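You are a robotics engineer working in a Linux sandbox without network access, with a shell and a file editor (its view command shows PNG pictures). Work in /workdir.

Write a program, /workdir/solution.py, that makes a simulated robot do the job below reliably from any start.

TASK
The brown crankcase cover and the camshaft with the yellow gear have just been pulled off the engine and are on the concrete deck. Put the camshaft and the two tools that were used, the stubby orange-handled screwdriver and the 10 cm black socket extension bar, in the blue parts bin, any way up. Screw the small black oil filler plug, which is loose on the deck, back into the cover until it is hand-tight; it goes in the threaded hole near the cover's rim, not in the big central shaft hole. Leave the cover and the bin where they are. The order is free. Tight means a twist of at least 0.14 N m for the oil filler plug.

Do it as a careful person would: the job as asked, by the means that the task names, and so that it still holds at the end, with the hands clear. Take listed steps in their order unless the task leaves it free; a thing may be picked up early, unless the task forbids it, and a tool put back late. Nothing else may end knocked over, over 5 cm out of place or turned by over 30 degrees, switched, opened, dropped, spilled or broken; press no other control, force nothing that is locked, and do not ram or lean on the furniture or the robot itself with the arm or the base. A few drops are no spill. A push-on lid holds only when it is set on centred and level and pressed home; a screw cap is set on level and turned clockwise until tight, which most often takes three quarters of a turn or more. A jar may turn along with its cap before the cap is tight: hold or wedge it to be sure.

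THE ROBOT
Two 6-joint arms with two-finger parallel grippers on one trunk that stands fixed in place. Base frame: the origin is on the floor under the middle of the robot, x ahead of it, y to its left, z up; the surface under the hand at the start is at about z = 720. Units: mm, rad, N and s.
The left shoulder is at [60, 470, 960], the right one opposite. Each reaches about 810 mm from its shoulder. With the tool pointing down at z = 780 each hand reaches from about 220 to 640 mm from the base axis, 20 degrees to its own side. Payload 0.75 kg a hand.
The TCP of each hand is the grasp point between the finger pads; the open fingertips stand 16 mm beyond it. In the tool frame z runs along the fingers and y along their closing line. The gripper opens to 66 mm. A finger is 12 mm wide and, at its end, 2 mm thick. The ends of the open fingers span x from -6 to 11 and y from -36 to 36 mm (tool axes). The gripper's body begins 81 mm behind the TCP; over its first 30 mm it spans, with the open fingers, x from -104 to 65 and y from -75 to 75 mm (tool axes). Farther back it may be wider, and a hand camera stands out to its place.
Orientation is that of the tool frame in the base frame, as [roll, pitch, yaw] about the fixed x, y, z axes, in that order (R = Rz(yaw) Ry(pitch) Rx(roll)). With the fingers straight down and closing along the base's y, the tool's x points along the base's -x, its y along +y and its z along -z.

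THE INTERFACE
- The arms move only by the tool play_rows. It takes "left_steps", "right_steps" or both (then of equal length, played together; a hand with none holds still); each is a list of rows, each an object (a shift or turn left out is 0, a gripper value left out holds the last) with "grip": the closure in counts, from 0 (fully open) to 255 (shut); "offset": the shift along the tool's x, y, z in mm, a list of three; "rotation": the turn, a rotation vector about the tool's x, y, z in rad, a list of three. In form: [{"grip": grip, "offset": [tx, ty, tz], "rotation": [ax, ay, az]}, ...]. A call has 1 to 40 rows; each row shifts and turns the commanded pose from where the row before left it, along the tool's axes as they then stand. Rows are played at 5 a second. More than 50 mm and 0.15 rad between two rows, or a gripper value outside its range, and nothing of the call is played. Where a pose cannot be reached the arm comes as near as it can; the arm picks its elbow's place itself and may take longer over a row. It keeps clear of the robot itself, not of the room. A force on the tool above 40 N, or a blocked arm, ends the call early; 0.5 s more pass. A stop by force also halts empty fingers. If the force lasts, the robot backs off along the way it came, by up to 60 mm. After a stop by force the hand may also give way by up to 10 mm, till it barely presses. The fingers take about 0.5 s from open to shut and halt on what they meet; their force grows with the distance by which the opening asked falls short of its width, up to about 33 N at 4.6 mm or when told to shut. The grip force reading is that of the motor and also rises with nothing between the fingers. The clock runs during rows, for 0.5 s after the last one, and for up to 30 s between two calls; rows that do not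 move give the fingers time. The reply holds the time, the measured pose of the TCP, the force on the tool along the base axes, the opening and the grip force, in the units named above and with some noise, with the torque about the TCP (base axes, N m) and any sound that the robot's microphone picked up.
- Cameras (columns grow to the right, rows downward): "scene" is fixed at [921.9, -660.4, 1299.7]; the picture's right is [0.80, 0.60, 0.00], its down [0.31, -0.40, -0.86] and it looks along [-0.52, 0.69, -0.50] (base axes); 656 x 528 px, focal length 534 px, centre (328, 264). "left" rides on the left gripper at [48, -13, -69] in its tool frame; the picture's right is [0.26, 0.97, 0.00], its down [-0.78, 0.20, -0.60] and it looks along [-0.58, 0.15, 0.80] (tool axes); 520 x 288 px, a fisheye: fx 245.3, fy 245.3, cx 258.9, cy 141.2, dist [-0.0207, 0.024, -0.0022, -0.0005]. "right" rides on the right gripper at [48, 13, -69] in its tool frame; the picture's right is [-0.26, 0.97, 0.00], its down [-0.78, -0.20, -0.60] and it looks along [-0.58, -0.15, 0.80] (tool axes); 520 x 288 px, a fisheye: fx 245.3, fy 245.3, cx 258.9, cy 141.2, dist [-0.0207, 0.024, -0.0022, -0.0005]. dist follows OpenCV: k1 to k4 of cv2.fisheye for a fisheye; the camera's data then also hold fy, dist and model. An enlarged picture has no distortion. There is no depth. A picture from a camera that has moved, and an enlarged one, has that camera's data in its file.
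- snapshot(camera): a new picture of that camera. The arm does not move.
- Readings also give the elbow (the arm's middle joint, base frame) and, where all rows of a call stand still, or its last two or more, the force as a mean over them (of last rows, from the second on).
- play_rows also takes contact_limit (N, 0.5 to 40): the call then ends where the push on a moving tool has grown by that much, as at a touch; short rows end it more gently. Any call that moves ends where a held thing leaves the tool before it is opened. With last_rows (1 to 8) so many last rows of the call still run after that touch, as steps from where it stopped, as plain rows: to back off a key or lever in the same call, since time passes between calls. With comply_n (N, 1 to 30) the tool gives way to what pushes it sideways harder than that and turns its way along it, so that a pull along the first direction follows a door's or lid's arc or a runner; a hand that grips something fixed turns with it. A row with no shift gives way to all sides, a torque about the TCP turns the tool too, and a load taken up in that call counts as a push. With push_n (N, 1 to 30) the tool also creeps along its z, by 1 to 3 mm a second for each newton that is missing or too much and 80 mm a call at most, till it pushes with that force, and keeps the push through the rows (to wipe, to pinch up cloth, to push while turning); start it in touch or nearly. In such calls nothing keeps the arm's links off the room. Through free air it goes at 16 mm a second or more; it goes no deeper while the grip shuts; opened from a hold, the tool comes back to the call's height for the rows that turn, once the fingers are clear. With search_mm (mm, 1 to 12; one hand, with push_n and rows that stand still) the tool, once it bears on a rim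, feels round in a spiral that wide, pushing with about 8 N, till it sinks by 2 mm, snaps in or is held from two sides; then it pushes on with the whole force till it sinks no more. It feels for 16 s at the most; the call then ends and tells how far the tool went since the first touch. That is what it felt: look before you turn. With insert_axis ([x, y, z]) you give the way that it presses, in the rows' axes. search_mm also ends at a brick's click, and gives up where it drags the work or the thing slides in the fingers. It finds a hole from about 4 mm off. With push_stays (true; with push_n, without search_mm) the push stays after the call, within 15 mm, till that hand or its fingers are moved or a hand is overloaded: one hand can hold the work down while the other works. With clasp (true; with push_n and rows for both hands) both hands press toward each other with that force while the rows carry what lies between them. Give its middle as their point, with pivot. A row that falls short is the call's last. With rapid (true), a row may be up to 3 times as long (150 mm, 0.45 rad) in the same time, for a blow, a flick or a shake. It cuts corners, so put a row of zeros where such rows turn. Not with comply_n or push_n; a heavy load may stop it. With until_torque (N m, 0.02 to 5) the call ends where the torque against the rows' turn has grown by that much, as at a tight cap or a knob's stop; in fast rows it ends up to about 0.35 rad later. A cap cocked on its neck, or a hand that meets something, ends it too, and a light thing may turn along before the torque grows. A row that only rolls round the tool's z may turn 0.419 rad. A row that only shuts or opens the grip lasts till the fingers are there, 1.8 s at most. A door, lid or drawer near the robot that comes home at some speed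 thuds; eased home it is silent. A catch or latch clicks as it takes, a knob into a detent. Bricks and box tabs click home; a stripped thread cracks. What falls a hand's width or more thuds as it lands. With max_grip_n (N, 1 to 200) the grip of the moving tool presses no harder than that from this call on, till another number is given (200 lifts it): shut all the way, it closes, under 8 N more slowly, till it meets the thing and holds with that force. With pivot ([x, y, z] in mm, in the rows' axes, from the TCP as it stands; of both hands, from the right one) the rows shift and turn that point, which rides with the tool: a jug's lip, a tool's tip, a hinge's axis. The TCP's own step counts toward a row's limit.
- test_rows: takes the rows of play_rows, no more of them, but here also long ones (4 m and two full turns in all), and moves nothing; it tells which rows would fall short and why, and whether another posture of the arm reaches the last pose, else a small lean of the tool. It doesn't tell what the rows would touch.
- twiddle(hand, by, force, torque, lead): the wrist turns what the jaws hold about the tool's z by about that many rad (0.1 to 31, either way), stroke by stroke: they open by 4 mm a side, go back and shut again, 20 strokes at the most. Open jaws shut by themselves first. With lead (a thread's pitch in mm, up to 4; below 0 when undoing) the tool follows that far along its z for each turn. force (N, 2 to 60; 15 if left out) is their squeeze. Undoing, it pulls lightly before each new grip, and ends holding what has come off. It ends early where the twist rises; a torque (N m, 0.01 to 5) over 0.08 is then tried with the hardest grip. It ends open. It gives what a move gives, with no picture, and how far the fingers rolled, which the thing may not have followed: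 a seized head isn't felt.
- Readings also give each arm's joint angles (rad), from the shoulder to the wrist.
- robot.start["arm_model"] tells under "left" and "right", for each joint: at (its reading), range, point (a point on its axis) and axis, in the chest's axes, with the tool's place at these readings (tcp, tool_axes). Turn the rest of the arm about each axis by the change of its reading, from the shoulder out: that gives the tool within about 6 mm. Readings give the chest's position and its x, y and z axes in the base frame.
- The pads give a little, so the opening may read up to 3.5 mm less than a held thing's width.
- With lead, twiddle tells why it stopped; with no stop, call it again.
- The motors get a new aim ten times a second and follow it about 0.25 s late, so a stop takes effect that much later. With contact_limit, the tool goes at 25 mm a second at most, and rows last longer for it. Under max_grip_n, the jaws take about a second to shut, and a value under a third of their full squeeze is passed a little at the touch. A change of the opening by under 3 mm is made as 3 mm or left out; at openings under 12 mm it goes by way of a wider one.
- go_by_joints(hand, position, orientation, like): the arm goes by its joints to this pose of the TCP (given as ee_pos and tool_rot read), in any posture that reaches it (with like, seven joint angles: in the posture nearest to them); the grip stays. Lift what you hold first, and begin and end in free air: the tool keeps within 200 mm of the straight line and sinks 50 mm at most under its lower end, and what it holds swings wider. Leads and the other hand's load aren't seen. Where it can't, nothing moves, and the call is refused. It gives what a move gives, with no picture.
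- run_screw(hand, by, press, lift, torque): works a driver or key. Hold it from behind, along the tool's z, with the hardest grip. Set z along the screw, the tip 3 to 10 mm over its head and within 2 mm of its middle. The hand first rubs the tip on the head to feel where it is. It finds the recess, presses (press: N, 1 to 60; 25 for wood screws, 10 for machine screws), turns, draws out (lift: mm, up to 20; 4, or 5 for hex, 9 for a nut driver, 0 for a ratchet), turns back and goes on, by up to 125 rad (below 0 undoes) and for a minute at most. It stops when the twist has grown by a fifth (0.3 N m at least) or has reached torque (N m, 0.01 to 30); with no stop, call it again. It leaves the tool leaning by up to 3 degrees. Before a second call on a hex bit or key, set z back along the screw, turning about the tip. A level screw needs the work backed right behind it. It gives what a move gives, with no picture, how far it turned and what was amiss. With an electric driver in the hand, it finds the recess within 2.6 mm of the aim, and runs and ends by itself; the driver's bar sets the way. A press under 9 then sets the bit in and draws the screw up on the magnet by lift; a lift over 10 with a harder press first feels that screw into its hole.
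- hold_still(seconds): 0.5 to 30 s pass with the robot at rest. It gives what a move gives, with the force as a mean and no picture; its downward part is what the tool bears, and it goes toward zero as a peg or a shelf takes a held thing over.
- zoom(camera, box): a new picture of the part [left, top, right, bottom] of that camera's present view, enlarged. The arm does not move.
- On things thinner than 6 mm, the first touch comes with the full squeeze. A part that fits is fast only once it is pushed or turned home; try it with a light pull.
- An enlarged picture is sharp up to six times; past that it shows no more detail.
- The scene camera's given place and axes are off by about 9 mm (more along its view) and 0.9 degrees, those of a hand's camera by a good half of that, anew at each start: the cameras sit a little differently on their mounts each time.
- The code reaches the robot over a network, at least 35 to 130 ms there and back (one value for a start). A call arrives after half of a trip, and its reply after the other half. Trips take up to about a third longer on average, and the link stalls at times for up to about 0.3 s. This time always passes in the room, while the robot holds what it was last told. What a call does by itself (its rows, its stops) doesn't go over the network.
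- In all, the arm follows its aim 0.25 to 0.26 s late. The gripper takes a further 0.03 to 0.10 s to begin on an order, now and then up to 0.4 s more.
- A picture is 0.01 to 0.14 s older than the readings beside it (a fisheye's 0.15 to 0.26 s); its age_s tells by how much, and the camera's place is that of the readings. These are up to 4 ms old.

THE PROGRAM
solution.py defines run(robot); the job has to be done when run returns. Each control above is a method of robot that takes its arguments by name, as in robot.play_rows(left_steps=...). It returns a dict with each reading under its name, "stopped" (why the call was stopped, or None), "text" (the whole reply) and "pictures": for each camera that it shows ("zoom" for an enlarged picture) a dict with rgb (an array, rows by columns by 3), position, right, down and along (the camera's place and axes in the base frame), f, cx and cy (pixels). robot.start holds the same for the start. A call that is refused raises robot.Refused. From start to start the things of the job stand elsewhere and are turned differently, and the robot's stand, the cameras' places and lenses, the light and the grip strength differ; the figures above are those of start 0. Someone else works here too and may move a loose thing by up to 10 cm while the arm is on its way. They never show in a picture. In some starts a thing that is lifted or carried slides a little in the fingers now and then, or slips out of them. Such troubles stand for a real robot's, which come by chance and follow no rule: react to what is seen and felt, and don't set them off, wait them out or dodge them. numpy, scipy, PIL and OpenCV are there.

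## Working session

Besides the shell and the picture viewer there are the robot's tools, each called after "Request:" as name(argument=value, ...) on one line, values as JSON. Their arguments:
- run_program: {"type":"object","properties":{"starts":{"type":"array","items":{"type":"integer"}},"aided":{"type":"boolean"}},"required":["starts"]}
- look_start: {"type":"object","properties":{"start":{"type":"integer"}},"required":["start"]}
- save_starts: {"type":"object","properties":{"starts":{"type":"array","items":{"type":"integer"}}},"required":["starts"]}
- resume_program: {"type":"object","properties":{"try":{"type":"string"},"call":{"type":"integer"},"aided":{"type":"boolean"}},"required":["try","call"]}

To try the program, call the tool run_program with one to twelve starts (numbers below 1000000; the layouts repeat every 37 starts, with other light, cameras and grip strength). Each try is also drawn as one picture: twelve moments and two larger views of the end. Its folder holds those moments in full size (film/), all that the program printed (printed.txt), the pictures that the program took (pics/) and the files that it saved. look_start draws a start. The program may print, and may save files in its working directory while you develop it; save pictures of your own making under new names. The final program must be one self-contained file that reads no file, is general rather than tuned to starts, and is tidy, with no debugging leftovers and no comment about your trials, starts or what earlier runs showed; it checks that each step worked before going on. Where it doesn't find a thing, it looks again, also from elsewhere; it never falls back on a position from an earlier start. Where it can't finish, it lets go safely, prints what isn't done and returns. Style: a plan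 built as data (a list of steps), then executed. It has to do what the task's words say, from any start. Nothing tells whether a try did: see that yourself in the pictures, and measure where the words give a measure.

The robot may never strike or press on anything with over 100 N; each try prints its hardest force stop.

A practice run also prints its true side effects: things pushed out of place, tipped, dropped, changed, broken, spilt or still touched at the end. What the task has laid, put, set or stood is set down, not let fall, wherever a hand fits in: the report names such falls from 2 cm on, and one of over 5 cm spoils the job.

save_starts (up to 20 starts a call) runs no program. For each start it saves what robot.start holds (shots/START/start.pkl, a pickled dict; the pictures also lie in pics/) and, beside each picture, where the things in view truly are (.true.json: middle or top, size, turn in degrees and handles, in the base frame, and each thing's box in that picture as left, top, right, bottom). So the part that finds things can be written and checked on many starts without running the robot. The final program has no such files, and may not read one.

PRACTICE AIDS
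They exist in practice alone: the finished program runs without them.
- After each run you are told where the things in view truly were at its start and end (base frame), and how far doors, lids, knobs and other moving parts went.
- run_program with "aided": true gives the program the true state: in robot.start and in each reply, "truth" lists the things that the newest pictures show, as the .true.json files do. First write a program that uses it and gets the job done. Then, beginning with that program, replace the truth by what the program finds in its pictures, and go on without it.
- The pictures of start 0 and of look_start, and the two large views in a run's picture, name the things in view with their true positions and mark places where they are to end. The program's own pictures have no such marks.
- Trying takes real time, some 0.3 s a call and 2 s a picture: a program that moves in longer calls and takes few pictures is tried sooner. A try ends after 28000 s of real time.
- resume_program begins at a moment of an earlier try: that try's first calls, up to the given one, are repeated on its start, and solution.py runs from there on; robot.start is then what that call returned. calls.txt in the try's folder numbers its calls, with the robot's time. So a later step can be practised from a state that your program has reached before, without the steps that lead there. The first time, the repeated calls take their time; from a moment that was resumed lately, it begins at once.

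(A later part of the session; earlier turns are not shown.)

```bash
cd /workdir && cat src/e_space.py src/f_cell.py
```

```text
# ---------------------------------------------------------------- room to move

FINGER_END = 16.0
PAD_MIDDLE = 2.5
WRIST_BEHIND = 200.0
LEAST_ROOM, GOOD_ROOM, AMPLE_ROOM = 4.5, 8.0, 20.0
NOTHING = np.zeros((0, 3))
BIN_AREA, BIN_INSIDE = (45.0, 90.0), (68.0, 110.0)
PLATE = block((-200, PLATE_FRONT), (-600, 600), PLATE_HEIGHTS)
HAND_BODY = [block((-21, 21), (-76, 76), (-72, -101)), block((20, 65), (-26, 26), (-70, -96)),
             np.array([(x, y, z) for x, z in ((-104, -95), (-113, -118), (-76, -138), (-68, -112)) for y in (-26, 26)]),
             block((-72, 20), (-24, 24), (-120, -136)), block((-36, 22), (-24, 24), (-100, -135)),
             rod(38, -130, -235)]

# Where a thing is to be set down: the spot, the half sizes of the area round it (in the spot's
# axes), the best place in it, whether it must stand, and the outline that it must stay within.
Site = namedtuple("Site", "spot half best upright outline", defaults=(False, None))
Move = namedtuple("Move", "cost arm grasp place")


def skin(parts, step=10.0):
    """Points spread over the surfaces of convex parts."""
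    points = []
    for part in parts:
        for corners in part[ConvexHull(part).simplices]:
            n = int(np.linalg.norm(corners - np.roll(corners, 1, 0), axis=1).max() / step) + 1
            points.append(np.array([(i, j, n - i - j) for i in range(n + 1) for j in range(n + 1 - i)]) @ corners / n)
    points = np.vstack([part for part in parts if len(part) < 20] + points)
    return points[np.unique((points / step).round(), axis=0, return_index=True)[1]]


@functools.cache
def hand_skin(opening):
    return np.vstack([skin(fingers(opening), 8.0), skin(HAND_BODY)])


class Space:
    """The deck and the bodies on it, each taken as a column that reaches down to the deck."""

    def __init__(self, parts):
        self.columns = [(np.unique(ConvexHull(part[:, :2]).equations.round(3), axis=0), part.min(0), part.max(0))
                        for part in parts]

    def margins(self, points, limit):
        """For each column near the points, how far they are beside it and above it."""
        low, high = points.min(0) - limit, points.max(0) + limit
        for sides, first, last in self.columns:
            if (first[:2] < high[:2]).all() and (last > low).all():
                yield (sides[:, :2] @ points[:, :2].T + sides[:, 2:]).max(0), points[:, 2] - last[2]

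    def gaps(self, points, limit=AMPLE_ROOM):
        gaps = np.full(len(points), limit)
        for beside, above in self.margins(points, limit):
            gaps = np.minimum(gaps, np.maximum(beside, above))
        return gaps

    def hand_gaps(self, tool, opening, load=NOTHING, landing=AMPLE_ROOM):
        """Gaps round the hand and its load (points in the tool frame).

        The fingertips and the load have landing added to their height over the deck.
        """
        own = hand_skin(round(opening))
        points = tool(np.vstack([own, load]))
        height = points[:, 2] - DECK + landing
        height[:len(own)] -= landing * (own[:, 2] < -15)
        return np.minimum(self.gaps(points), height)

    def lift_needed(self, points):
        """How far the points have to be raised to be well clear of every column."""
        return max([0.0] + [np.max(GOOD_ROOM - above - 9 * np.maximum(beside - GOOD_ROOM, 0))
                            for beside, above in self.margins(points, AMPLE_ROOM)])


def crowding(gaps):
    """A smooth cost of narrow gaps."""
    return (5 * np.log1p(np.sum(np.exp((5 - gaps) / 2) - np.exp((5 - AMPLE_ROOM) / 2)))
            + 0.5 * np.maximum(6 - gaps, 0).sum())


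def strain(arm, tool, rise=0.0):
    """Cost of a pose and the way up from it: it grows steeply near the ends of the arm's reach."""
    wrist = tool.p - WRIST_BEHIND * tool.R[:, 2] - arm.shoulder
    reach = max(np.linalg.norm(wrist), np.linalg.norm(wrist + rise * UP))
    roll = abs(wrap(heading(tool.R[:, 1]) - np.pi / 2 - heading(wrist)))
    return (0.002 * max(reach - 550, 0) ** 2 + 0.3 * max(reach - 590, 0) ** 1.5 + 0.1 * max(230 - reach, 0)
            + 12 * (1 + tool.R[2, 2]) + 100 * max(roll - 2.7, 0) ** 2)


def optimise(cost, ranges, rounds):
    """Good points within the ranges, the cheapest first, by evolving a crowd of them."""
    low, high = np.transpose(ranges)
    random = np.random.default_rng(0)
    crowd = sorted(((cost(x), tuple(x)) for x in random.uniform(low, high, (20 * rounds, len(low)))))
    for size, spread in ((24, 0.15), (10, 0.06), (4, 0.03)):
        for k, (value, x) in enumerate(crowd[:size]):
            step, stride = spread, np.zeros(len(low))
            for _ in range(24 * rounds // size):
                change = step * (high - low) * random.normal(size=len(low)) * (random.random(len(low)) < 0.5)
                ahead = np.clip(x + change + stride * random.normal(1, 1), low, high)
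                trial = cost(ahead)
                if trial < value:
                    value, x, stride, step = trial, tuple(ahead), 0.5 * (stride + ahead - x), step * 1.3
                else:
                    stride, step = 0.8 * stride, step * 0.95
            crowd[k] = value, x
        crowd.sort()
    return [np.array(x) for _, x in crowd[:24]]


def grasp_pose(thing, station, spin, lean, flip):
    """Tool pose that closes across the thing's axis at a station, leaning about the closing line."""
    axis = thing.pose.R[:, 2]
    across = unit(thing.pose.R[:, 1] * (1, 1, 0) if thing.upright else cross(UP, axis))
    y = np.sign(flip) * turn(spin * axis) @ across
    z = turn(lean * y) @ unit(y[2] * y - UP)
    axes = np.c_[cross(y, z), y, z]
    point, ground = thing.pose([0, 0, station]), thing.pose(thing.corners)[:, 2].min()
    slant = 5.5 * abs(axes[2, 0]) + (thing.hold.width / 2 + 5) * abs(y[2])
    beyond = min((point[2] - ground - thing.hold.tips - slant) / -z[2], FINGER_END)
    return Pose(point - axes @ (PAD_MIDDLE, 0, FINGER_END - beyond), axes), beyond


def landing_pose(thing, held, site, x, y, yaw, lean, lean_to):
    """Pose of the held thing as it touches the site."""
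    if site.upright or thing.upright:
        axes = thing.pose.R
        sideways = cross(axes[:, 2], UP)
        tilt = np.arctan2(np.linalg.norm(sideways), axes[2, 2])
        axes = yaw_turn(yaw) @ turn(tilt * unit(sideways + 1e-12)) @ axes
    else:
        axes = pointing_down(site.spot.p, yaw, lean, lean_to).R @ held.R
    return thing.set_down(axes, site.spot([x, y, 0]))


def clearing_height(site):
    return BIN_RIM + 15 if site.half == BIN_AREA else 30.0


def plan_move(arm, thing, site, others):
    """The best way for the arm to take the thing (unless it holds it) to the site, or None."""
    space = Space(others)
    at_grasp = Space(others + [thing.pose(part) for part in thing.body if np.ptp(part[:, 0]) > FULL_OPENING])
    hold, surface = thing.hold, skin(thing.body) if any(site.half) else NOTHING
    rise = clearing_height(site)
    stands = site.upright or thing.upright

    def move(values):
        grasp, beyond = (thing.pose @ arm.held.inverse(), 9.0) if arm.load else grasp_pose(thing, *values[5:])
        held = grasp.inverse() @ thing.pose
        landing = landing_pose(thing, held, site, *values[:5])
        place, drop, sink = landing @ held.inverse(), 0.0, 0.0
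        if stands:
            gaps = space.hand_gaps(place, hold.width + 12, held(surface))
        else:
            drop = space.lift_needed(np.vstack([place(hand_skin(round(hold.width + 12))), landing(surface)]))
            sink = drop + max(landing(thing.middle)[2] - site.spot.p[2] - thing.rests[-1](thing.middle)[2], 0)
            place, gaps = place.shifted(drop * UP), np.array([AMPLE_ROOM])
        cost = strain(arm, place, rise) + 0.0003 * np.sum((values[:2] - site.best) ** 2)
        cost += 0.1 * (sink + drop) + 0.3 * max(sink - 15, 0) + 0.6 * max(drop - 10, 0)
        if site.outline is not None:
            cost += sink
            cost += max(0, (site.outline @ [*landing(thing.middle)[:2], 1]).max())
            cost -= 0.15 * space.gaps(landing(surface), 80.0).min()
        if not arm.load:
            gaps = np.r_[gaps, at_grasp.hand_gaps(grasp, hold.width + 18)]
            cost += strain(arm, grasp, 30.0) + 12 * grasp.R[2, 1] ** 2 + 2 * max(4 - beyond, 0)
            cost += 0.002 * (values[5] - np.mean(hold.stretch)) ** 2
        return Move(cost + crowding(gaps), arm, grasp, place), gaps.min() >= LEAST_ROOM and sink < 46

    out = arm.bearing(site.spot.p)
    ranges = [(-site.half[0], site.half[0]), (-site.half[1], site.half[1]),
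              (out - 3.3, out + 3.3), (-0.2, 0.9), (out - 1, out + 1)]
    if not arm.load:
        ranges += [hold.stretch, (-hold.spin, hold.spin), hold.lean, (-1, 1)]
    for values in optimise(lambda values: move(values)[0].cost, ranges, 30 if stands else 8 * len(ranges)):
        found, sound = move(values)
        poses = [found.place, found.place.shifted(rise * UP)]
        poses += [] if arm.load else [found.grasp, found.grasp.shifted(30 * UP)]
        if sound and all(arm.joints_for(pose) is not None for pose in poses):
            return found
    return None


# ---------------------------------------------------------------- the work cell

# Left-hand poses (the right hand mirrors them): x, y, z, yaw, lean, way of the lean.
SURVEY = [(330, 260, 1030, 0, 10, 180), (300, 420, 1000, 80, 8, 0), (430, 400, 970, 35, 14, 90),
          (540, 300, 1000, -10, 18, 0), (500, 190, 990, -60, 12, -90), (400, 190, 960, -110, 12, 120),
          (420, 200, 1010, -20, 15, 150), (320, 220, 980, -150, 10, -30), (350, 380, 1040, -70, 10, -150)]
FURTHER_SURVEY = [(x + 60, y + 30, z - 20, yaw + 25, 22, 20) for x, y, z, yaw, *_ in SURVEY[:5]]
PARKED = (300, 430, 1010, 0, 0, 0)
REGION = np.array([(120, -620), (900, 680)])
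IN_HAND = [0.8, 0.6, 4, 0.015, 0.05, 0.02]


def mirrored(arm, x, y, z, yaw, lean, lean_to):
    return pointing_down([x, arm.side * y, z], *np.radians([arm.side * yaw, lean, arm.side * lean_to]))


class Cell:
    """Both arms and what is known of the things."""

    def __init__(self, robot):
        self.robot, self.state = robot, robot.start
        self.arms = [Arm(self, hand) for hand in HANDS]
        self.things = make_things()
        self.deck = None

    def call(self, name, **arguments):
        self.state = getattr(self.robot, name)(**arguments)
        return self.state["stopped"]

    def rest(self):
        self.call("hold_still", seconds=0.5)

    def bodies(self, *left_out):
        left_out += tuple(arm.load for arm in self.arms)
        return [PLATE] + [thing.pose(part) for thing in self.things.values()
                          if thing.pose and thing not in left_out for part in thing.body]

    def room(self, arm, tools, *left_out):
        """The narrowest gap round the hand and its load in each of the poses."""
        space = Space(self.bodies(*left_out))
        load = arm.held(skin(arm.load.body)) if arm.load else NOTHING
        return np.array([space.hand_gaps(tool, arm.opening, load, 0.0).min() for tool in tools])

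    def travel(self, arm, goal):
        """Take the hand to the goal by its joints, as high over the things as is needed."""
        if arm.adrift:
            arm.jump(arm.q)
        start, end, routes = arm.q, arm.reach(goal), []
        for first, last in itertools.product((0.0, 0.15, 0.3, 0.5), repeat=2):
            corners = [start, start - first * np.eye(6)[1], end - last * np.eye(6)[1], end]
            path = np.vstack([np.linspace(a, b, int(np.abs((b - a) / JOINT_PACE).max()) + 2)[1:]
                              for a, b in zip(corners, corners[1:]) if (a != b).any()] or [end])
            if (path[:, 1] > arm.chain.limits[1, 0] + 0.07).all():
                gaps = self.room(arm, map(arm.tool_at, [start, *path]))
                routes.append((min(gaps.min(), 15) - first - last, path))
                if gaps.min() >= min(gaps[0], gaps[-1], 15) - 0.5:
                    break
        arm.lead(max(routes, key=lambda route: route[0])[1])

    def park(self, arm):
        goal = mirrored(arm, *PARKED)
        if arm.pose.gap(goal)[0] > 30:
            self.travel(arm, goal)

    def make_way(self, arm):
        for other in self.arms:
            if other is not arm:
                self.park(other)

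    def sweep(self, poses):
        """Wide views of the deck from the empty hands."""
        views, arms = [], [arm for arm in self.arms if not arm.load]
        for pose in poses:
            for arm in arms:
                if arm.pose.p[2] > DECK + 220:
                    arm.jump(arm.reach(mirrored(arm, *pose)))
                else:
                    self.travel(arm, mirrored(arm, *pose))
            self.rest()
            views += [arm.look() for arm in arms]
        return views

    def viewpoints(self, arm, point, radius, distance, count, slant):
        """Poses that show what lies round the point from above and from different sides."""
        spots = np.array([(48 - ahead * (depth + 69), aside * (depth + 69), depth) for depth in distance + np.arange(0, 81, 40)
                          for ahead in (0.15, 0.3, 0.5) for aside in (-0.35, 0, 0.35)])
        ring = np.vstack([disc(0.8 * radius, 0), disc(0.4 * radius, 0)])
        worth = 45 * arm.visible(spots[:, None] + ring) - 0.06 * (spots[:, 2] - distance)
        out, eye, options = arm.bearing(point), arm.camera_at(Pose([0, 0, 0])).p, []
        for yaw, lean in itertools.product(np.radians(range(-150, 151, 30)), np.radians(range(0, 60, 8))):
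            axes = pointing_down(point, out + yaw, lean, out).R
            for spot, gain in zip(spots, worth):
                tool, ray = Pose(point - axes @ spot, axes), unit(axes @ (eye - spot))
                options.append((strain(arm, tool) + 40 * abs(np.cos(slant) - ray[2]) + 0.5 * abs(yaw) - gain, ray, tool))
        options = sorted(options, key=lambda option: option[0])[:500]
        costs, rays = (np.array([option[k] for option in options]) for k in (0, 1))
        chosen = []
        while len(chosen) < count and costs.min() < 100:
            best = np.argmin(costs)
            costs[best], (_, ray, tool) = np.inf, options[best]
            if arm.joints_for(tool) is not None and self.room(arm, [tool])[0] > 15:
                chosen.append(tool)
                costs += 12 * np.exp(-np.sum((rays - ray) ** 2, 1) / 0.12)
        return sorted(chosen, key=lambda tool: np.abs(arm.joints_for(tool) - arm.q).max())

    def views_of(self, arm, point, radius, distance, count, slant=0.0):
        self.make_way(arm)
        views = []
        for tool in self.viewpoints(arm, point, radius, distance, count, slant):
            self.travel(arm, tool)
            self.rest()
            views.append(arm.look(point, radius + 15))
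        return views

    def nearest_arm(self, point):
        """The arm that is best placed for a point; one that is at work there is preferred."""
        return min(self.arms, key=lambda arm: np.linalg.norm(arm.shoulder - point) + np.linalg.norm(arm.pose.p - point))

    def recognise(self, thing, views, region=REGION, ground=0.0):
        """Search the views for the thing, and keep its pose if it is there."""
        holders = [self.things[name] for name in ("cover", "bin") if name != thing.name and not ground]
        taken = [holder.pose(holder.corners) for holder in holders if not holder.lost]
        pose, share = search(views, thing, *region, taken, ground)
        trace("recognise", thing.name, round(share, 2), pose and pose(thing.middle), "ground", ground)
        if share >= thing.trust:
            thing.pose, thing.lost = pose, False
        return share >= thing.trust

    def confirm(self, thing, views):
        """Refine the thing's pose in the views; tells whether it is still where it was."""
        pose, share = fit_outline(views, thing.layers, thing.pose, ON_DECK, 5)
        shift = np.linalg.norm(pose(thing.middle) - thing.centre)
        trace("confirm", thing.name, round(share, 2), round(shift, 1))
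        thing.lost = share < thing.trust or shift > 8
        if not thing.lost:
            thing.pose = pose
        return not thing.lost

    def in_bin(self, thing):
        place = self.things["bin"].pose.inverse()(thing.centre)
        return (np.abs(place[:2]) < BIN_INSIDE).all() and place[2] < BIN_RIM

    def look_in_bin(self, thing):
        tub = self.things["bin"]
        views = self.views_of(self.nearest_arm(tub.centre), tub.pose(BIN_FLOOR * UP), 110, 170, 2)
        return self.recognise(thing, views, [tub.pose.p[:2] - 115, tub.pose.p[:2] + 115], BIN_FLOOR)

    def find(self, thing):
        """Look for a thing that is not where it was: nearby at first, then everywhere."""
        views = []
        if thing.pose:
            spot = np.r_[thing.centre[:2], DECK]
            views = self.views_of(self.nearest_arm(spot), spot, 100 + thing.radius, 190, 3)
            if views and self.recognise(thing, views, [spot[:2] - 170, spot[:2] + 170]):
                return
        if thing.lying and not self.things["bin"].lost and self.look_in_bin(thing):
            return
        for poses in (SURVEY, FURTHER_SURVEY):
            views += self.sweep(poses)
            if self.recognise(thing, views):
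                return
        raise Trouble(f"the {thing.name} was not found")

    def check_load(self, arm):
        """Measure how the load sits in the fingers and tell how far it has slid."""
        thing = arm.load
        self.rest()
        if arm.opening < max(thing.hold.width - 6, 3):
            thing.pose, thing.lost = thing.pose.shifted((arm.pose.p - thing.centre) * (1, 1, 0)), True
            arm.load = None
            raise Trouble(f"the {thing.name} is not in the hand")
        view = arm.look(arm.pose(arm.held(thing.middle)), thing.radius + 15, at_load=True)
        held, share = fit_held(view, thing, arm.pose, arm.held)
        slid = np.linalg.norm(held(thing.corners) - arm.held(thing.corners), axis=1).max()
        trace("held", thing.name, round(share, 2), "slid", round(slid, 1), "w", arm.opening, held.p)
        if share < 0.45:
            return 0.0
        thing.pose, arm.held = thing.pose @ arm.held.inverse() @ held, held
        return slid


def fit_held(view, thing, tool, held):
    """The pose in the tool frame of a thing that may have slid down and swung between the pads."""
    down = -(held.R @ thing.pose.R.T)[:, 2]
    pads = Pose([PAD_MIDDLE, 0, 8], turn([0, np.arctan2(down[0], down[2]), 0]))
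    local = copy.copy(view)
    local.pose = (tool @ pads).inverse() @ view.pose
    layers = [(colour, [(pads.inverse() @ held)(part) for part in parts]) for colour, parts in thing.layers]
    fits = []
    for swing, slide in itertools.product((0.0, -0.25, 0.25, -0.5, 0.5), (0, 9)):
        slip, share = fit_outline([local], layers, Pose([0, 0, slide], turn([0, swing, 0])), IN_HAND, 6)
        fits.append((share - 0.2 * abs(swing) - 0.005 * slide, pads @ slip @ pads.inverse() @ held))
        if share > 0.85:
            break
    return max(fits, key=lambda fit: fit[0])[::-1]
```

```bash
cd /workdir && cat src/g_steps.py src/h_run.py
```

```text
# ---------------------------------------------------------------- picking and placing

def bin_site(cell, thing):
    return Site(cell.things["bin"].pose.shifted(BIN_FLOOR * UP), BIN_AREA, (0, 45) if thing.upright else (0, -45))


def hole_site(cell, thing):
    return Site(cell.things["cover"].pose.shifted(THREAD_START * UP), (0, 0), (0, 0), True)


def deck_site(cell, goal):
    """Free deck from where the arm that is nearest to the goal can take a thing any way round."""
    side = 1 if goal.spot.p[1] > 0 else -1
    return Site(Pose([430, 0, DECK]), (200, 420), (-60, 200 * side), goal.upright, cell.deck)


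def best_move(cell, thing, site, arms):
    near = [arm for arm in arms
            if max(np.linalg.norm((point - arm.shoulder)[:2]) for point in (thing.centre, site.spot.p)) < 790]
    moves = [plan_move(arm, thing, site, cell.bodies(thing)) for arm in near]
    return min(filter(None, moves), key=lambda move: move.cost, default=None)


def hover_for(cell, arm, grasp):
    """A pose short of the grasp, with room round it, from which the camera sees the thing."""
    options = [grasp.shifted(up * UP - back * grasp.R[:, 2])
               for up, back in ((25, 45), (50, 45), (60, 20), (85, 45), (120, 45))]
    options = [pose for pose in options if arm.joints_for(pose) is not None] or options
    return options[np.argmax(np.minimum(cell.room(arm, options), 15))]


def pick(cell, thing, move):
    """Look at the thing from close by, take it and see that it is held."""
    arm, before, width = move.arm, thing.pose, thing.hold.width
    station = before.inverse()(move.grasp([PAD_MIDDLE, 0, 8])) * UP
    cell.make_way(arm)
    arm.grip(max(width + 18, 40))
    cell.travel(arm, hover_for(cell, arm, move.grasp))
    cell.rest()
    if not cell.confirm(thing, [arm.look(thing.centre, thing.radius + 20)]):
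        raise Trouble(f"the {thing.name} is no longer where it was")
    swing = 0.0 if thing.hold.spin > 1 else turn_vector(thing.pose.R @ before.R.T)[2]
    grasp = move.grasp.turned(swing * UP, before(station)).shifted(thing.pose(station) - before(station))
    arm.grip(width + 18)
    arm.follow([grasp.shifted(32 * UP), grasp.shifted(20 * UP)])
    arm.settle(grasp.shifted(20 * UP), 2.5, tries=3)
    arm.follow([grasp], pace=6)
    arm.settle(grasp, 1.5, tries=4)
    trace("at grasp", arm.hand, arm.pose.p - grasp.p, "lean", np.degrees(np.arccos(-grasp.R[2, 2])).round())
    arm.grip(0)
    held = arm.pose.inverse() @ thing.pose
    arm.load, arm.held = thing, held.shifted(held(station) * (0, -1, 0))
    arm.follow([grasp.shifted(30 * UP)], pace=8)
    cell.check_load(arm)


def carry_over(cell, arm, site):
    """Bring the load over the site and give the pose that sets it down, or None if there is none."""
    thing = arm.load
    for _ in range(5):
        move = best_move(cell, thing, site, [arm])
        if move is None:
            return None
        cell.travel(arm, move.place.shifted(clearing_height(site) * UP))
        foot = (move.place @ arm.held)(thing.corners)[:, 2].min()
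        if cell.check_load(arm) < 4:
            return move.place.shifted((foot - (move.place @ arm.held)(thing.corners)[:, 2].min()) * UP)
    raise Trouble(f"the {thing.name} keeps sliding in the fingers")


def let_go(cell, arm, place, site):
    """Open the fingers where the load now is and draw the hand up from the place."""
    thing = arm.load
    thing.pose, arm.load = arm.pose @ arm.held, None
    if not thing.upright:
        thing.pose = thing.set_down(yaw_turn(heading(thing.pose.R[:, 2])) @ thing.rests[-1].R,
                                    np.r_[thing.centre[:2], site.spot.p[2]])
    arm.grip(arm.opening + 13)
    cell.rest()
    arm.follow([place.shifted(25 * UP)], pace=8, free=False)
    arm.follow([place.shifted(clearing_height(site) * UP)])


def set_down(cell, arm, place, site):
    arm.follow([place.shifted(15 * UP)], pace=15)
    arm.settle(place.shifted(15 * UP), 2.5, tries=3)
    arm.follow([place.shifted(-1.0 * UP)], pace=4, free=False)
    trace("at place", arm.pose.p - place.p, "lean", np.degrees(np.arccos(-place.R[2, 2])).round(), "foot, middle", (place @ arm.held)(arm.load.corners)[:, 2].min().round() - site.spot.p[2].round(), (place @ arm.held)(arm.load.middle)[2].round() - site.spot.p[2].round())
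    let_go(cell, arm, place, site)


def put_on_deck(cell, arm, site):
    thing, place = arm.load, carry_over(cell, arm, site)
    if place is None:
        raise Trouble(f"no free place for the {thing.name}")
    set_down(cell, arm, place, site)
    cell.find(thing)


def bring(cell, thing, site_for, sight):
    """Take the thing over its site, by way of the deck if no one grip will do.

    sight(cell, arm) makes sure of the site's place. Gives the arm and the pose that sets the thing down.
    """
    for _ in range(3):
        arm = next((arm for arm in cell.arms if arm.load is thing), None)
        site, direct = site_for(cell, thing), thing.upright or not site_for(cell, thing).upright
        if arm is None:
            move = best_move(cell, thing, site, cell.arms) if direct else None
            direct, move = bool(move), move or best_move(cell, thing, deck_site(cell, site), cell.arms)
            if move is None:
                raise Trouble(f"no hand can take the {thing.name} where it lies")
            arm = move.arm
            pick(cell, thing, move)
        if direct:
            sight(cell, arm)
            place = carry_over(cell, arm, site_for(cell, thing))
            if place:
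                return arm, place
        put_on_deck(cell, arm, deck_site(cell, site))
    raise Trouble(f"no way was found to take the {thing.name} to its place")


def sight_bin(cell, arm):
    tub = cell.things["bin"]
    if not cell.confirm(tub, cell.views_of(arm, tub.centre, tub.radius, 150, 1)):
        cell.find(tub)


def sight_hole(cell, arm):
    """Find the filler hole exactly, by its rim."""
    cover = cell.things["cover"]
    for _ in range(2):
        views = cell.views_of(arm, cover.pose(BOSS_TOP * UP), 16, 75, 3)
        pose, share = fit_outline(views, cover.layers[:1], cover.pose, [5, 5, 1, 1e-4, 1e-4, 1e-4], 4)
        trace("hole", round(share, 2), pose.p - cover.pose.p)
        if share > 0.7:
            cover.pose = pose
            return
        cell.find(cover)
    raise Trouble("the filler hole was not seen")


# ---------------------------------------------------------------- screwing

ROLL_END = 2.95
LIGHT_SQUEEZE = 8
TIGHT_TWIST, LEAST_TWIST = 0.36, 0.2


def sight_plug(cell, arm):
    """Measure the plug where it stands in the hole, and tell its height over the thread's end."""
    plug, cover = cell.things["plug"], cell.things["cover"]
    views = cell.views_of(arm, cover.pose((BOSS_TOP + 15) * UP), 24, 70, 3, slant=0.65)
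    head = [(colour, parts[1:]) for colour, parts in plug.layers]
    pose, share = max((fit_outline(views, head, Pose(cover.pose((THREAD_END + 2) * UP), yaw_turn(yaw)),
                                   [6, 6, 4, 0.01, 0.01, 0.5], 7) for yaw in np.arange(0, np.pi, 0.4)),
                      key=lambda fit: fit[1])
    height = pose.p[2] - cover.pose.p[2] - THREAD_END
    trace("plug", round(share, 2), "height", round(height, 1), "yaw", np.degrees(heading(pose.R[:, 0])).round(), pose.p - cover.pose.p, truth(cell))
    if share < 0.55:
        plug.lost = True
        raise Trouble("the plug is not in its hole")
    plug.pose, cover.pose = pose, cover.pose.shifted((pose.p - cover.pose.p) * (1, 1, 0))
    return height


def straddle(plug, lean, lean_to, depth, height):
    """Tool pose astride the tab: its axis crosses the plug's at a height over the flange."""
    z = pointing_down(plug.pose.p, 0.0, lean, lean_to).R[:, 2]
    y = unit(cross(plug.pose.R[:, 0], z))
    y = y * np.sign(cross(y, z) @ -level(lean_to))
    return Pose(plug.pose((FLANGE_TOP + height) * UP) + (depth - FINGER_END) * z, np.c_[cross(y, z), y, z])


def drawn_back(tool):
    return tool.shifted(-24 * tool.R[:, 2])


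def engage(cell, arm, tool, opening, force):
    """Slip the fingers over the tab and shut them."""
    arm.grip(opening)
    cell.travel(arm, drawn_back(tool))
    arm.settle(drawn_back(tool), 2.0, tries=3)
    arm.follow([tool], pace=5)
    arm.settle(tool, 1.0, (0, 0, 12), tries=5)
    trace("engaged", arm.pose([0, 0, 12]) - tool([0, 0, 12]), "lean", np.degrees(np.arccos(-tool.R[2, 2])).round())
    arm.grip(0, force)


def disengage(arm, opening):
    arm.grip(max(opening, arm.opening + 5))
    if arm.adrift:
        arm.jump(arm.q)
    arm.follow([drawn_back(arm.pose)], pace=8, free=False)


def spin_plug(cell, arm):
    """Run the plug in by one roll of the wrist; tells whether it stopped following.

    The fingers squeeze the tab lightly and work as a universal joint, so the hand may lean.
    """
    plug = cell.things["plug"]
    for lean in np.radians(range(56)):
        tool = straddle(plug, lean, arm.bearing(plug.centre), 8.5 - 7.5 * lean, 12 + 2 * lean)
        q = arm.joints_for(tool, bend=0.3)
        if q is not None:
            break
    else:
        raise Trouble(f"the {arm.hand} arm cannot reach the plug")
    clockwise = -arm.side * np.eye(6)[5]
    first = (q @ clockwise + ROLL_END + 0.3) % np.pi - ROLL_END - 0.3
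    rolls = [q + (roll - q @ clockwise) * clockwise for roll in np.arange(max(first, -ROLL_END), ROLL_END, 0.39)]
    gaps = cell.room(arm, map(arm.tool_at, rolls), plug)
    if gaps[:8].min() < LEAST_ROOM and len(rolls) > 10:
        rolls, gaps = rolls[8:], gaps[8:]
    widest = 8 + 11 * lean
    engage(cell, arm, arm.tool_at(rolls[0]), widest + 7, LIGHT_SQUEEZE)
    tips, stalled = arm.pose([0, 0, 12]), False
    for gap in gaps[1:]:
        if stalled or gap < LEAST_ROOM:
            break
        stalled = arm.play([arm.aim + clockwise * roll for roll in (0.13, 0.26, 0.39, 0.39)])
        stalled = (stalled or not 3 < arm.opening < widest + 4 or arm.twist > 0.45
                   or np.linalg.norm(arm.pose([0, 0, 12]) - tips) > 6)
        trace("  spin", round(arm.q[5], 1), "tw", round(arm.twist, 2), "w", arm.opening, arm.pose([0, 0, 12]) - tips, truth(cell))
    disengage(arm, widest + 7)
    return bool(stalled)


def tighten_plug(cell, arm):
    """Turn the plug a short way about its own axis with the full grip; gives the torque reached."""
    plug, stroke = cell.things["plug"], np.radians(np.arange(0, 22, 3))
    out, options = arm.bearing(plug.centre), []
    for lean, lean_to in itertools.product(np.radians(range(0, 56, 3)), heading(plug.pose.R[:, 0]) + np.radians(range(0, 360, 10))):
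        skew = abs(straddle(plug, lean, lean_to, 0, 0).R[2, 1])
        tool = straddle(plug, lean, lean_to, 7 - 7 * skew, 3 + 7 * np.cos(lean) + 8.5 * np.sin(lean))
        for tool in (tool, tool.nudged([0, 0, 0, 0, 0, np.pi])):
            ends = (tool, tool.turned(-stroke[-1] * UP, plug.pose.p))
            options.append((max(strain(arm, end) for end in ends) + 60 * skew + tool.R[2, 0], ends))
    for _, ends in sorted(options, key=lambda option: option[0])[:200]:
        if all(arm.joints_for(end) is not None for end in ends) and cell.room(arm, ends, plug).min() > LEAST_ROOM:
            break
    else:
        raise Trouble(f"the {arm.hand} arm cannot get a firm grip on the plug")
    opening = 20 + 10 * abs(ends[0].R[2, 1])
    engage(cell, arm, ends[0], opening, 200)
    grasp, torque = arm.pose, 0.0
    for angle in stroke[1:]:
        arm.follow([grasp.turned(-angle * UP, plug.pose.p)], pace=5, free=False)
        cell.rest()
        torque = arm.twist / -grasp.R[2, 2]
        trace("  tighten", np.degrees(angle).round(), np.degrees(turn_vector(arm.pose.R @ grasp.R.T)), "T", round(torque, 2), "M", arm.reading("moment"), "w", arm.opening, truth(cell))
        if torque > TIGHT_TWIST:
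            break
    disengage(arm, opening)
    return torque


# ---------------------------------------------------------------- steps

def survey(cell):
    """Calibrate both arms on the deck's texture and find the things."""
    views = cell.sweep(SURVEY)
    errors, _ = calibrate({arm.hand: arm.chain for arm in cell.arms}, views)
    for arm in cell.arms:
        arm.errors = errors[arm.hand]
    for poses in ([], FURTHER_SURVEY):
        views += cell.sweep(poses)
        if all([cell.recognise(thing, views) for thing in cell.things.values() if thing.lost]):
            break
    feet = np.vstack([thing.pose(thing.corners) for thing in cell.things.values() if thing.pose] or [NOTHING])
    if len(feet):
        cell.deck = ConvexHull(feet[feet[:, 2] < DECK + 10, :2]).equations + (0, 0, 25)


def make_sure_of(cell, *names):
    for name in names:
        if cell.things[name].lost:
            cell.find(cell.things[name])


def put_in_bin(cell, name):
    make_sure_of(cell, "bin", name)
    thing = cell.things[name]
    if cell.in_bin(thing):
        return
    arm, place = bring(cell, thing, bin_site, sight_bin)
    set_down(cell, arm, place, bin_site(cell, thing))
    if not cell.look_in_bin(thing):
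        cell.recognise(thing, cell.sweep(SURVEY[::2]))
    if not cell.in_bin(thing):
        raise Trouble(f"the {name} did not stay in the bin")


def plug_in_hole(cell):
    place = cell.things["cover"].pose.inverse()(cell.things["plug"].pose.p)
    return np.hypot(*place[:2]) < 5 and THREAD_END - 3 < place[2] < (THREAD_START + BOSS_TOP) / 2


def insert_plug(cell):
    make_sure_of(cell, "cover", "plug")
    plug = cell.things["plug"]
    if plug_in_hole(cell):
        return
    arm, place = bring(cell, plug, hole_site, sight_hole)
    site, lead_in = hole_site(cell, plug), BOSS_TOP - THREAD_START
    for ahead, aside in ((0, 0), (2, 0), (-2, 0), (0, 2), (0, -2)):
        offset = yaw_turn(heading(place.R[:, 2])) @ (ahead, aside, 0)
        place = place.shifted(site.spot.p + offset - place(arm.held.p))
        above = place.shifted((lead_in + 5) * UP)
        arm.follow([above], pace=6)
        arm.settle(above, 0.9, arm.held.p)
        trace("above", arm.pose(arm.held.p) - above(arm.held.p), "lean", np.degrees(np.arccos(-place.R[2, 2])).round())
        arm.follow([place.shifted(-3 * UP)], pace=2, free=False)
        trace("in", arm.pose(arm.held.p) - site.spot.p, truth(cell))
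        if arm.pose(arm.held.p)[2] < site.spot.p[2] + lead_in / 2:
            let_go(cell, arm, place, site)
            sight_plug(cell, arm)
            if not plug_in_hole(cell):
                raise Trouble("the plug sits on the rim of its hole")
            return
        arm.follow([place.shifted(30 * UP)], pace=6)
        cell.check_load(arm)
    raise Trouble("the plug did not go into its hole")


def screw_plug(cell):
    insert_plug(cell)
    arm = cell.nearest_arm(cell.things["plug"].centre)
    for _ in range(8):
        stalled = spin_plug(cell, arm)
        sight_plug(cell, arm)
        if stalled:
            for _ in range(2):
                torque = tighten_plug(cell, arm)
                sight_plug(cell, arm)
                if torque > TIGHT_TWIST:
                    return
                if torque < LEAST_TWIST:
                    break
    raise Trouble("the plug did not come tight")


def clear_hands(cell):
    for arm in cell.arms:
        cell.park(arm)


# ---------------------------------------------------------------- the plan

Step = namedtuple("Step", "aim action arguments", defaults=((),))
PLAN = [
    Step("survey the deck", survey),
    Step("put the extension bar in the bin", put_in_bin, ("bar",)),
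    Step("put the screwdriver in the bin", put_in_bin, ("screwdriver",)),
    Step("put the camshaft in the bin", put_in_bin, ("camshaft",)),
    Step("set the filler plug in its hole", insert_plug),
    Step("screw the filler plug tight", screw_plug),
    Step("move the hands clear", clear_hands),
]
ATTEMPTS = 5


def attempt(cell, action, *arguments):
    """Run an action; gives what went wrong, or None."""
    try:
        action(cell, *arguments)
    except (Trouble, cell.robot.Refused) as trouble:
        return trouble
    return None


def back_off(cell, arm):
    """Draw a low hand straight up, so that what follows starts in free air."""
    if arm.pose.p[2] < DECK + 180:
        if not arm.load:
            arm.grip(min(arm.opening + 12, FULL_OPENING))
        arm.jump(arm.q)
        ways = [arm.pose.shifted(height * UP) for height in (140, 90, 60, 30)]
        arm.follow([next((way for way in ways if arm.joints_for(way) is not None), drawn_back(arm.pose))], pace=10)


def unload(cell, arm):
    """Set down what the hand still holds: on free deck, or else straight below."""
    if arm.load:
        attempt(cell, put_on_deck, arm, deck_site(cell, Site(arm.pose, (0, 0), (0, 0))))
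    if arm.load:
        height = arm.pose(arm.held(arm.load.corners))[:, 2].min() - DECK
        attempt(cell, lambda _: arm.follow([arm.pose.shifted(-height * UP)], pace=5, free=False))
        arm.load.lost, arm.load = True, None
        attempt(cell, back_off, arm)


def run(robot):
    cell, undone = Cell(robot), []
    for step in PLAN:
        for _ in range(ATTEMPTS):
            trouble = attempt(cell, step.action, *step.arguments)
            if trouble is None:
                print(f"Done: {step.aim}.")
                break
            print(f"Trouble ({step.aim}): {trouble}.")
            for arm in cell.arms:
                attempt(cell, back_off, arm)
        else:
            undone.append(step.aim)
            for arm in cell.arms:
                unload(cell, arm)
            if step.action is survey:
                undone = [step.aim for step in PLAN]
                break
        trace("STEP", step.aim, checkpoint(cell, PLAN.index(step)))
    print("NOT done: " + "; ".join(undone) + "." if undone else "The job is done.")
```

```bash
cd /workdir && cat src/x_dbg.py src/x_exp9.py src/x_res.py lib.py t12.py ev.py off.py
```

```text
import pickle, time as _t, traceback
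np.set_printoptions(precision=1,suppress=True,linewidth=200)
CALLS=[0]; CELL_=[None]
def trace(*a):
    with open('log.txt','a') as f: print('[%d %.0fs]'%(CALLS[0],CELL_[0].state['time_s']),*a,file=f)
_init=Cell.__init__
def _i(self,robot): _init(self,robot); CELL_[0]=self
Cell.__init__=_i
_call=Cell.call
def _c(self,name,**k):
    CALLS[0]+=1; r=_call(self,name,**k)
    if r: trace('STOPPED',name,r)
    tx=self.state['text']
    for l in tx.split('\n'):
        if 'sound' in l.lower() or 'heard' in l.lower() or 'short' in l.lower(): trace('TEXT',l[:200])
    return r
Cell.call=_c
_look=Arm.look
VIEWS=[]
def _l(self,*a,**k):
    CALLS[0]+=1; v=_look(self,*a,**k); VIEWS.append((CALLS[0],v)); return v
Arm.look=_l
def plain(v): return dict(clear=v.clear,rgb=v.rgb,hand=v.hand,q=v.q,p=v.pose.p,R=v.pose.R,f=v.f,centre=v.centre,rp=v.read_pose.p,rR=v.read_pose.R)
def checkpoint(cell,tag):
    P=lambda p:p and (p.p,p.R)
    d=dict(start={k:v for k,v in cell.first.items()} if hasattr(cell,'first') else cell.robot.start,calls=CALLS[0],deck=cell.deck,
      arms=[dict(errors=a.errors,drift=a.drift,stickiness=a.stickiness,aim=a.aim,load=a.load and a.load.name,held=P(a.held)) for a in cell.arms],
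      things={n:(P(t.pose),t.lost) for n,t in cell.things.items()})
    pickle.dump(d,open(f'cp_{tag}.pkl','wb'))
def restore(robot,path,tag_lost=False):
    d=pickle.load(open(path,'rb')); now=robot.start
    class Rb: start=d['start']
    cell=Cell(Rb); cell.robot=robot; cell.state=now; cell.first=d['start']; cell.deck=d['deck']; CALLS[0]=d['calls']
    P=lambda p:p and Pose(*p)
    for n,(p,b) in d['things'].items(): cell.things[n].pose=P(p); cell.things[n].lost=b and tag_lost
    for a,x in zip(cell.arms,d['arms']):
        a.robot=robot; a.adrift=False; a.errors,a.drift,a.stickiness,a.aim=x['errors'],x['drift'],x['stickiness'],x['aim']; a.load=x['load'] and cell.things[x['load']]; a.held=P(x['held'])
    return cell
def dump_views(): pickle.dump({'views':[dict(plain(v),n=n) for n,v in VIEWS]},open('data.pkl','wb'))
def tr(cell,*names):
    for t in cell.state.get('truth',[]):
        if t['name'] in names: print('    TRUE',{k:v for k,v in t.items() if k not in('size','box')})
def truth(cell):
    o=''
    for t in cell.state.get('truth',[]):
        if t['name'] in('oil filler plug','crankcase cover'): o+='| %s %d,%d,%d y%d t%d '%(t['name'][:3],*t['centre'],t['yaw'],t['tilt'])
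    return o

_attempt=attempt
def attempt(cell,action,*a):
    r=_attempt(cell,action,*a)
    if r: trace('TROUBLE',r)
    return r
_run=run
def run(robot):
    try: _run(robot)
    except Exception: traceback.print_exc(file=__import__('sys').stdout)
    dump_views()
np.set_printoptions(precision=1)
def run(robot):
    cell=Cell(robot); survey(cell); checkpoint(cell,0); plug=cell.things['plug']; cover=cell.things['cover']
    try:
        arm, place = bring(cell, plug, hole_site, sight_hole)
        for (ahead, aside), way in itertools.product([(0, 0),(-1,1),(1,-1)], (0, 45, 90, -135, 180)):
            cell.rest()
            view = arm.look(arm.pose(arm.held(plug.middle)), plug.radius + 25, at_load=True)
            held, share = fit_held(view, plug, arm.pose, arm.held)
            plug.pose, arm.held = plug.pose @ arm.held.inverse() @ held, held
            pose, s2 = fit_outline([view], cover.layers[:1], cover.pose, [3, 3, 0.01, 1e-4, 1e-4, 1e-4], 4)
            trace('seen', round(share,2), held.p, round(s2,2), pose.p-cover.pose.p, 'tilt', np.degrees((place@held).R[:2,2]))
            if s2>0.7: cover.pose=pose
            F=yaw_turn(heading(place.R[:, 2])); low=F@level(np.radians(way))
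            rim = cover.pose(BOSS_TOP*UP); aim=rim+F@(ahead,aside,0)
            place = place.turned(cross((place@held).R[:,2],UP),place(held.p))
            def at(tilt,along,up): return place.shifted(aim+along*low+up*UP-place(held.p)).turned(tilt*cross(UP,low),aim+along*low+up*UP)
            rel=lambda:F.T@(arm.pose(held.p)-rim)
            if arm.joints_for(at(.21,5,6)) is None: trace('TILT',way,'no reach'); continue
            trace('room',cell.room(arm,[at(.21,5,-4)],plug), Space(cell.bodies()).hand_gaps(at(.21,5,-4),6).min(), np.degrees(np.arccos(-at(.21,5,-4).R[2,2])))
            if Space(cell.bodies()).hand_gaps(at(.21,5,-4),6).min()<3: continue
            arm.follow([at(.21,-2.5,6)], pace=8)
            arm.settle(at(.21,-2.5,6), 1.0, held.p, 4)
            o=[rel()]
            arm.follow([at(.21,-2.5,-1)], pace=2, free=False); o.append(rel())
            arm.follow([at(.21,4,-4)], pace=1.5, free=False); o.append(rel())
            arm.follow([at(0,0,-10)], pace=5, free=False); o.append(rel())
            trace("TILT", way, (ahead, aside), *o, 'IN' if o[-1][2]<-4 else 'out', truth(cell))
            arm.follow([at(0,0,22)], pace=5)
    except Exception: traceback.print_exc(file=__import__('sys').stdout)
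    dump_views()
def st(a,tag):
    s=a.cell.state; h=a.hand
    print(tag,'tcp',a.pose.p.round(1),'yaw %.1f'%np.degrees(heading(a.pose.R[:,1])),'F',s[h+'_ft_force'],'M',s[h+'_moment'],'w',a.opening,'lag',(1e3*(a.aim-a.q)).round().astype(int))
def resume(robot,run):
    D=pickle.load(open(f'/workdir/runs/{run}/data.pkl','rb')); now=robot.start
    class Rb: start=D['start']
    cell=Cell(Rb); cell.robot=robot; cell.state=now
    for h,a in cell.arms.items(): a.robot=robot; a.errors=D['errors'][h]; a.aim=D['log'][-1][2][h][0]
    np.set_printoptions(precision=1,suppress=True,linewidth=170)
    return cell,D
def tr(cell,*names):
    for t in cell.state.get('truth',[]):
        if t['name'] in names: print('    TRUE',{k:v for k,v in t.items() if k not in('size','box')})
import pickle,sys,glob,time
for f in sorted(glob.glob('src/[a-w]_*.py')): exec(open(f).read())
from mont import mont
np.set_printoptions(precision=1,suppress=True,linewidth=170)
def unplain(d):
    v=View.__new__(View); v.rgb=d['rgb'];v.hand=d['hand'];v.q=d['q'];v.pose=Pose(d['p'],d['R']);v.f=d['f'];v.centre=d['centre'];v.read_pose=Pose(d['rp'],d['rR']); v.tints={}; v.clear=d.get('clear',np.ones(v.rgb.shape[:2],np.uint8)); return v
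def data(s):
    D=pickle.load(open(f'runs/{s}/data.pkl','rb'))
    for k,v in D.items():
        if isinstance(v,list) and v and isinstance(v[0],dict) and 'rgb' in v[0]: D[k]=[unplain(x) for x in v]
    if 'start' in D:
        class R: start=D['start']
        class C: robot=R; state=R.start
        D['arms']={h:Arm(C,h) for h in HANDS}
        for h,a in D['arms'].items(): a.errors=D['errors'][h]
        for k,V in D.items():
            if isinstance(V,list) and V and isinstance(V[0],View):
                for v in V:
                    if v.clear.all() and v.hand:
                        a=D['arms'][v.hand]; tool=v.pose@a.camera_at(Pose([0,0,0])).inverse()
                        v.clear=1-cv2.dilate(draw_parts(v,[tool(p) for p in fingers(66)]),np.ones((5,5)))
    return D
def show(v,layers,pose,im=None,col=(0,255,0)):
    if im is None:
        im=bgr(v).copy(); im[(v.clear==0)&(np.indices(v.clear.shape).sum(0)%6==0)]=(255,0,255)
    for c,parts in layers:
        P,n=outline(v,parts,pose,200)
        for u in v.project(pose(P)): cv2.circle(im,tuple(int(round(x)) for x in u),0,col,-1)
    return im
def bgr(v): return np.ascontiguousarray(v.rgb[...,::-1])
exec(open('lib.py').read())
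def cp(run,tag):
    d=pickle.load(open(f'runs/{run}/cp_{tag}.pkl','rb')); T=make_things()
    for n,(p,b) in d['things'].items(): T[n].pose=p and Pose(*p)
    return T,d
def views(run):
    D=pickle.load(open(f'runs/{run}/data.pkl','rb')); return {x['n']:unplain(x) for x in D['views']}
def arm_of(d,i):
    class R: start=d['start']
    class C: robot=R; state=R.start
    a=Arm(C,HANDS[i]); a.errors=d['arms'][i]['errors']; return a
def gam(im,g=0.55): return (255*(im/255.)**g).astype(np.uint8)
def crop(v,c,rad,im,n=400):
    r=1.3*rad*v.f/np.linalg.norm(v.pose.p-c); c=v.project(c); k=n/2/r
    M=np.array([[k,0,n/2-k*c[0]],[0,k,n/2-k*c[1]]]); return cv2.warpAffine(im,M,(n,n),flags=cv2.INTER_CUBIC),M
def dbg(v,t,pose,g=0.7,n=400):
    im,M=crop(v,pose(t.middle),t.radius,gam(bgr(v),g),n)
    for c,parts in t.layers:
        P,nn=outline(v,parts,pose)
        if len(P)<2: continue
        px=v.project(pose(P)); sc=v.f/np.mean((pose(P)-v.pose.p)@v.pose.R[:,2]); off,st=edges_near(v,c,px,nn,max(3.5,1.5*sc))
        ok=(st>0.2)&(np.abs(off)<max(1.5,1.2*sc))
        for u,o,s in zip(px@M[:,:2].T+M[:,2],ok,st): cv2.circle(im,tuple(int(round(x)) for x in u),1,(0,255,0) if o else (0,255,255) if s>0.2 else (0,0,255),-1)
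    return im
def grid(ims,c,f='v/a.png'):
    ims=ims+[0*ims[0]]*(-len(ims)%c); cv2.imwrite(f,np.vstack([np.hstack(ims[i:i+c]) for i in range(0,len(ims),c)]))
exec(open('t12.py').read())
import json
exec(open('off.py').read().split("lean=lambda")[0].split("\n",1)[1])
def surv(run):
    if run.startswith('006'): return data(run)['survey']
    V=views(run); return [V[k] for k in V if k<46]
def one(run):
    s=int(run.split('start')[1])%37; A,TT=layout(s); SV=surv(run); T=make_things(); o=run.ljust(13); t0=time.time()
    for n,t in T.items():
        taken=[T[h].pose(T[h].corners) for h in('cover','bin') if h!=n and T[h].pose]
        p,sh=search(SV,t,*REGION,taken,0); t.pose=p
        e=np.linalg.norm((p(t.middle)-TT[n].centre)[:2]) if p else -1
        f=search(SV,t,*REGION,taken+[disc(t.radius+25,0,*p(t.middle)[:2])],0) if p and n not in('cover','bin') else (None,0)
        o+=f' | {n[:3]} {sh:.2f} e{e:3.0f}'+(f' f{f[1]:.2f}' if f[0] else '      ')+(f'@{f[0].p[0]:.0f},{f[0].p[1]:.0f}' if f[1]>0.55 else '')
    return o+' %.0fs'%(time.time()-t0)
if __name__=='__main__':
    from multiprocessing import Pool
    for o in Pool().imap(one,sys.argv[1:]): print(o,flush=True)
exec(open('lib.py').read())
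import json
def layout(s):
    st=pickle.load(open(f'shots/{s}/start.pkl','rb')); Tr={}
    for c in ['scene','left','right']:
        for t in json.load(open(f'shots/{s}/pics/000_{c}.true.json'))['things']:
            if 'centre' in t: Tr[t['name']]=t
    class R: start=st
    class C: robot=R; state=st
    A={h:Arm(C,h) for h in HANDS}; T=make_things()
    F=lambda n:Pose([*Tr[n]['centre'][:2],720],yaw_turn(np.radians(Tr[n]['yaw'])))
    T['cover'].pose=F('crankcase cover')@Pose([-75.5,-38.4,0],yaw_turn(np.radians(32.2))); T['bin'].pose=F('parts bin'); T['camshaft'].pose=F('camshaft')
    T['screwdriver'].pose=F('stubby screwdriver')@T['screwdriver'].rests[0]; T['bar'].pose=F('extension bar')@Pose([0,0,0],yaw_turn(np.radians(-141.3)))@T['bar'].rests[0]
    T['plug'].pose=F('oil filler plug') if 'oil filler plug' in Tr else Pose([*(T['cover'].centre[:2]*(1,0)+(0,T['cover'].centre[1]-175)),720])
    return A,T
lean=lambda P:np.degrees(np.arccos(min(1,-P.R[2,2])))
def one(s):
    A,T=layout(s); o=f'{s:2d}'; t0=time.time()
    for n in('bar','screwdriver','camshaft','plug'):
        t=T[n]; others=[x.pose(p) for x in T.values() if x is not t for p in x.body]
        site=Site(T['cover'].pose.shifted(THREAD_START*UP),(0,0),(0,0),True) if n=='plug' else Site(T['bin'].pose.shifted(BIN_FLOOR*UP),BIN_AREA,(0,45) if n=='camshaft' else (0,-45))
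        M=[m for m in(plan_move(a,t,site,others) for a in A.values() if max(np.linalg.norm((p-a.shoulder)[:2]) for p in(t.centre,site.spot.p))<790) if m]
        if not M: o+=f' | {n[:3]} NONE'+' '*27; continue
        m=min(M,key=lambda m:m.cost); w=t.hold.width; held=m.grasp.inverse()@t.pose; t.pose=m.place@held; b=T['bin'].pose.inverse()(t.centre)
        sp=Space(others); r=sp.hand_gaps(m.grasp,w+18).min(),sp.hand_gaps(m.place,w+12,held(skin(t.body)) if n!='plug' else NOTHING).min()
        o+=f' | {n[:3]} {m.arm.hand[0]} {m.cost:3.0f} l{lean(m.grasp):2.0f}/{lean(m.place):2.0f} r{r[0]:2.0f}/{r[1]:2.0f}'+(f' ({b[0]:3.0f},{b[1]:3.0f},{t.pose(t.corners)[:,2].min()-724:2.0f},{t.centre[2]-724-t.rests[0](t.middle)[2]:2.0f})' if n!='plug' else '')
        if n in('bar','screwdriver'): ax=t.pose.R[:,2]; t.pose=t.set_down(yaw_turn(heading(ax))@t.rests[0].R,np.r_[t.centre[:2],724])
    return o+' %.0fs'%(time.time()-t0)
if __name__=='__main__':
    from multiprocessing import Pool
    for o in Pool().imap(one,[int(a) for a in sys.argv[1:]] or range(37)): print(o,flush=True)
```

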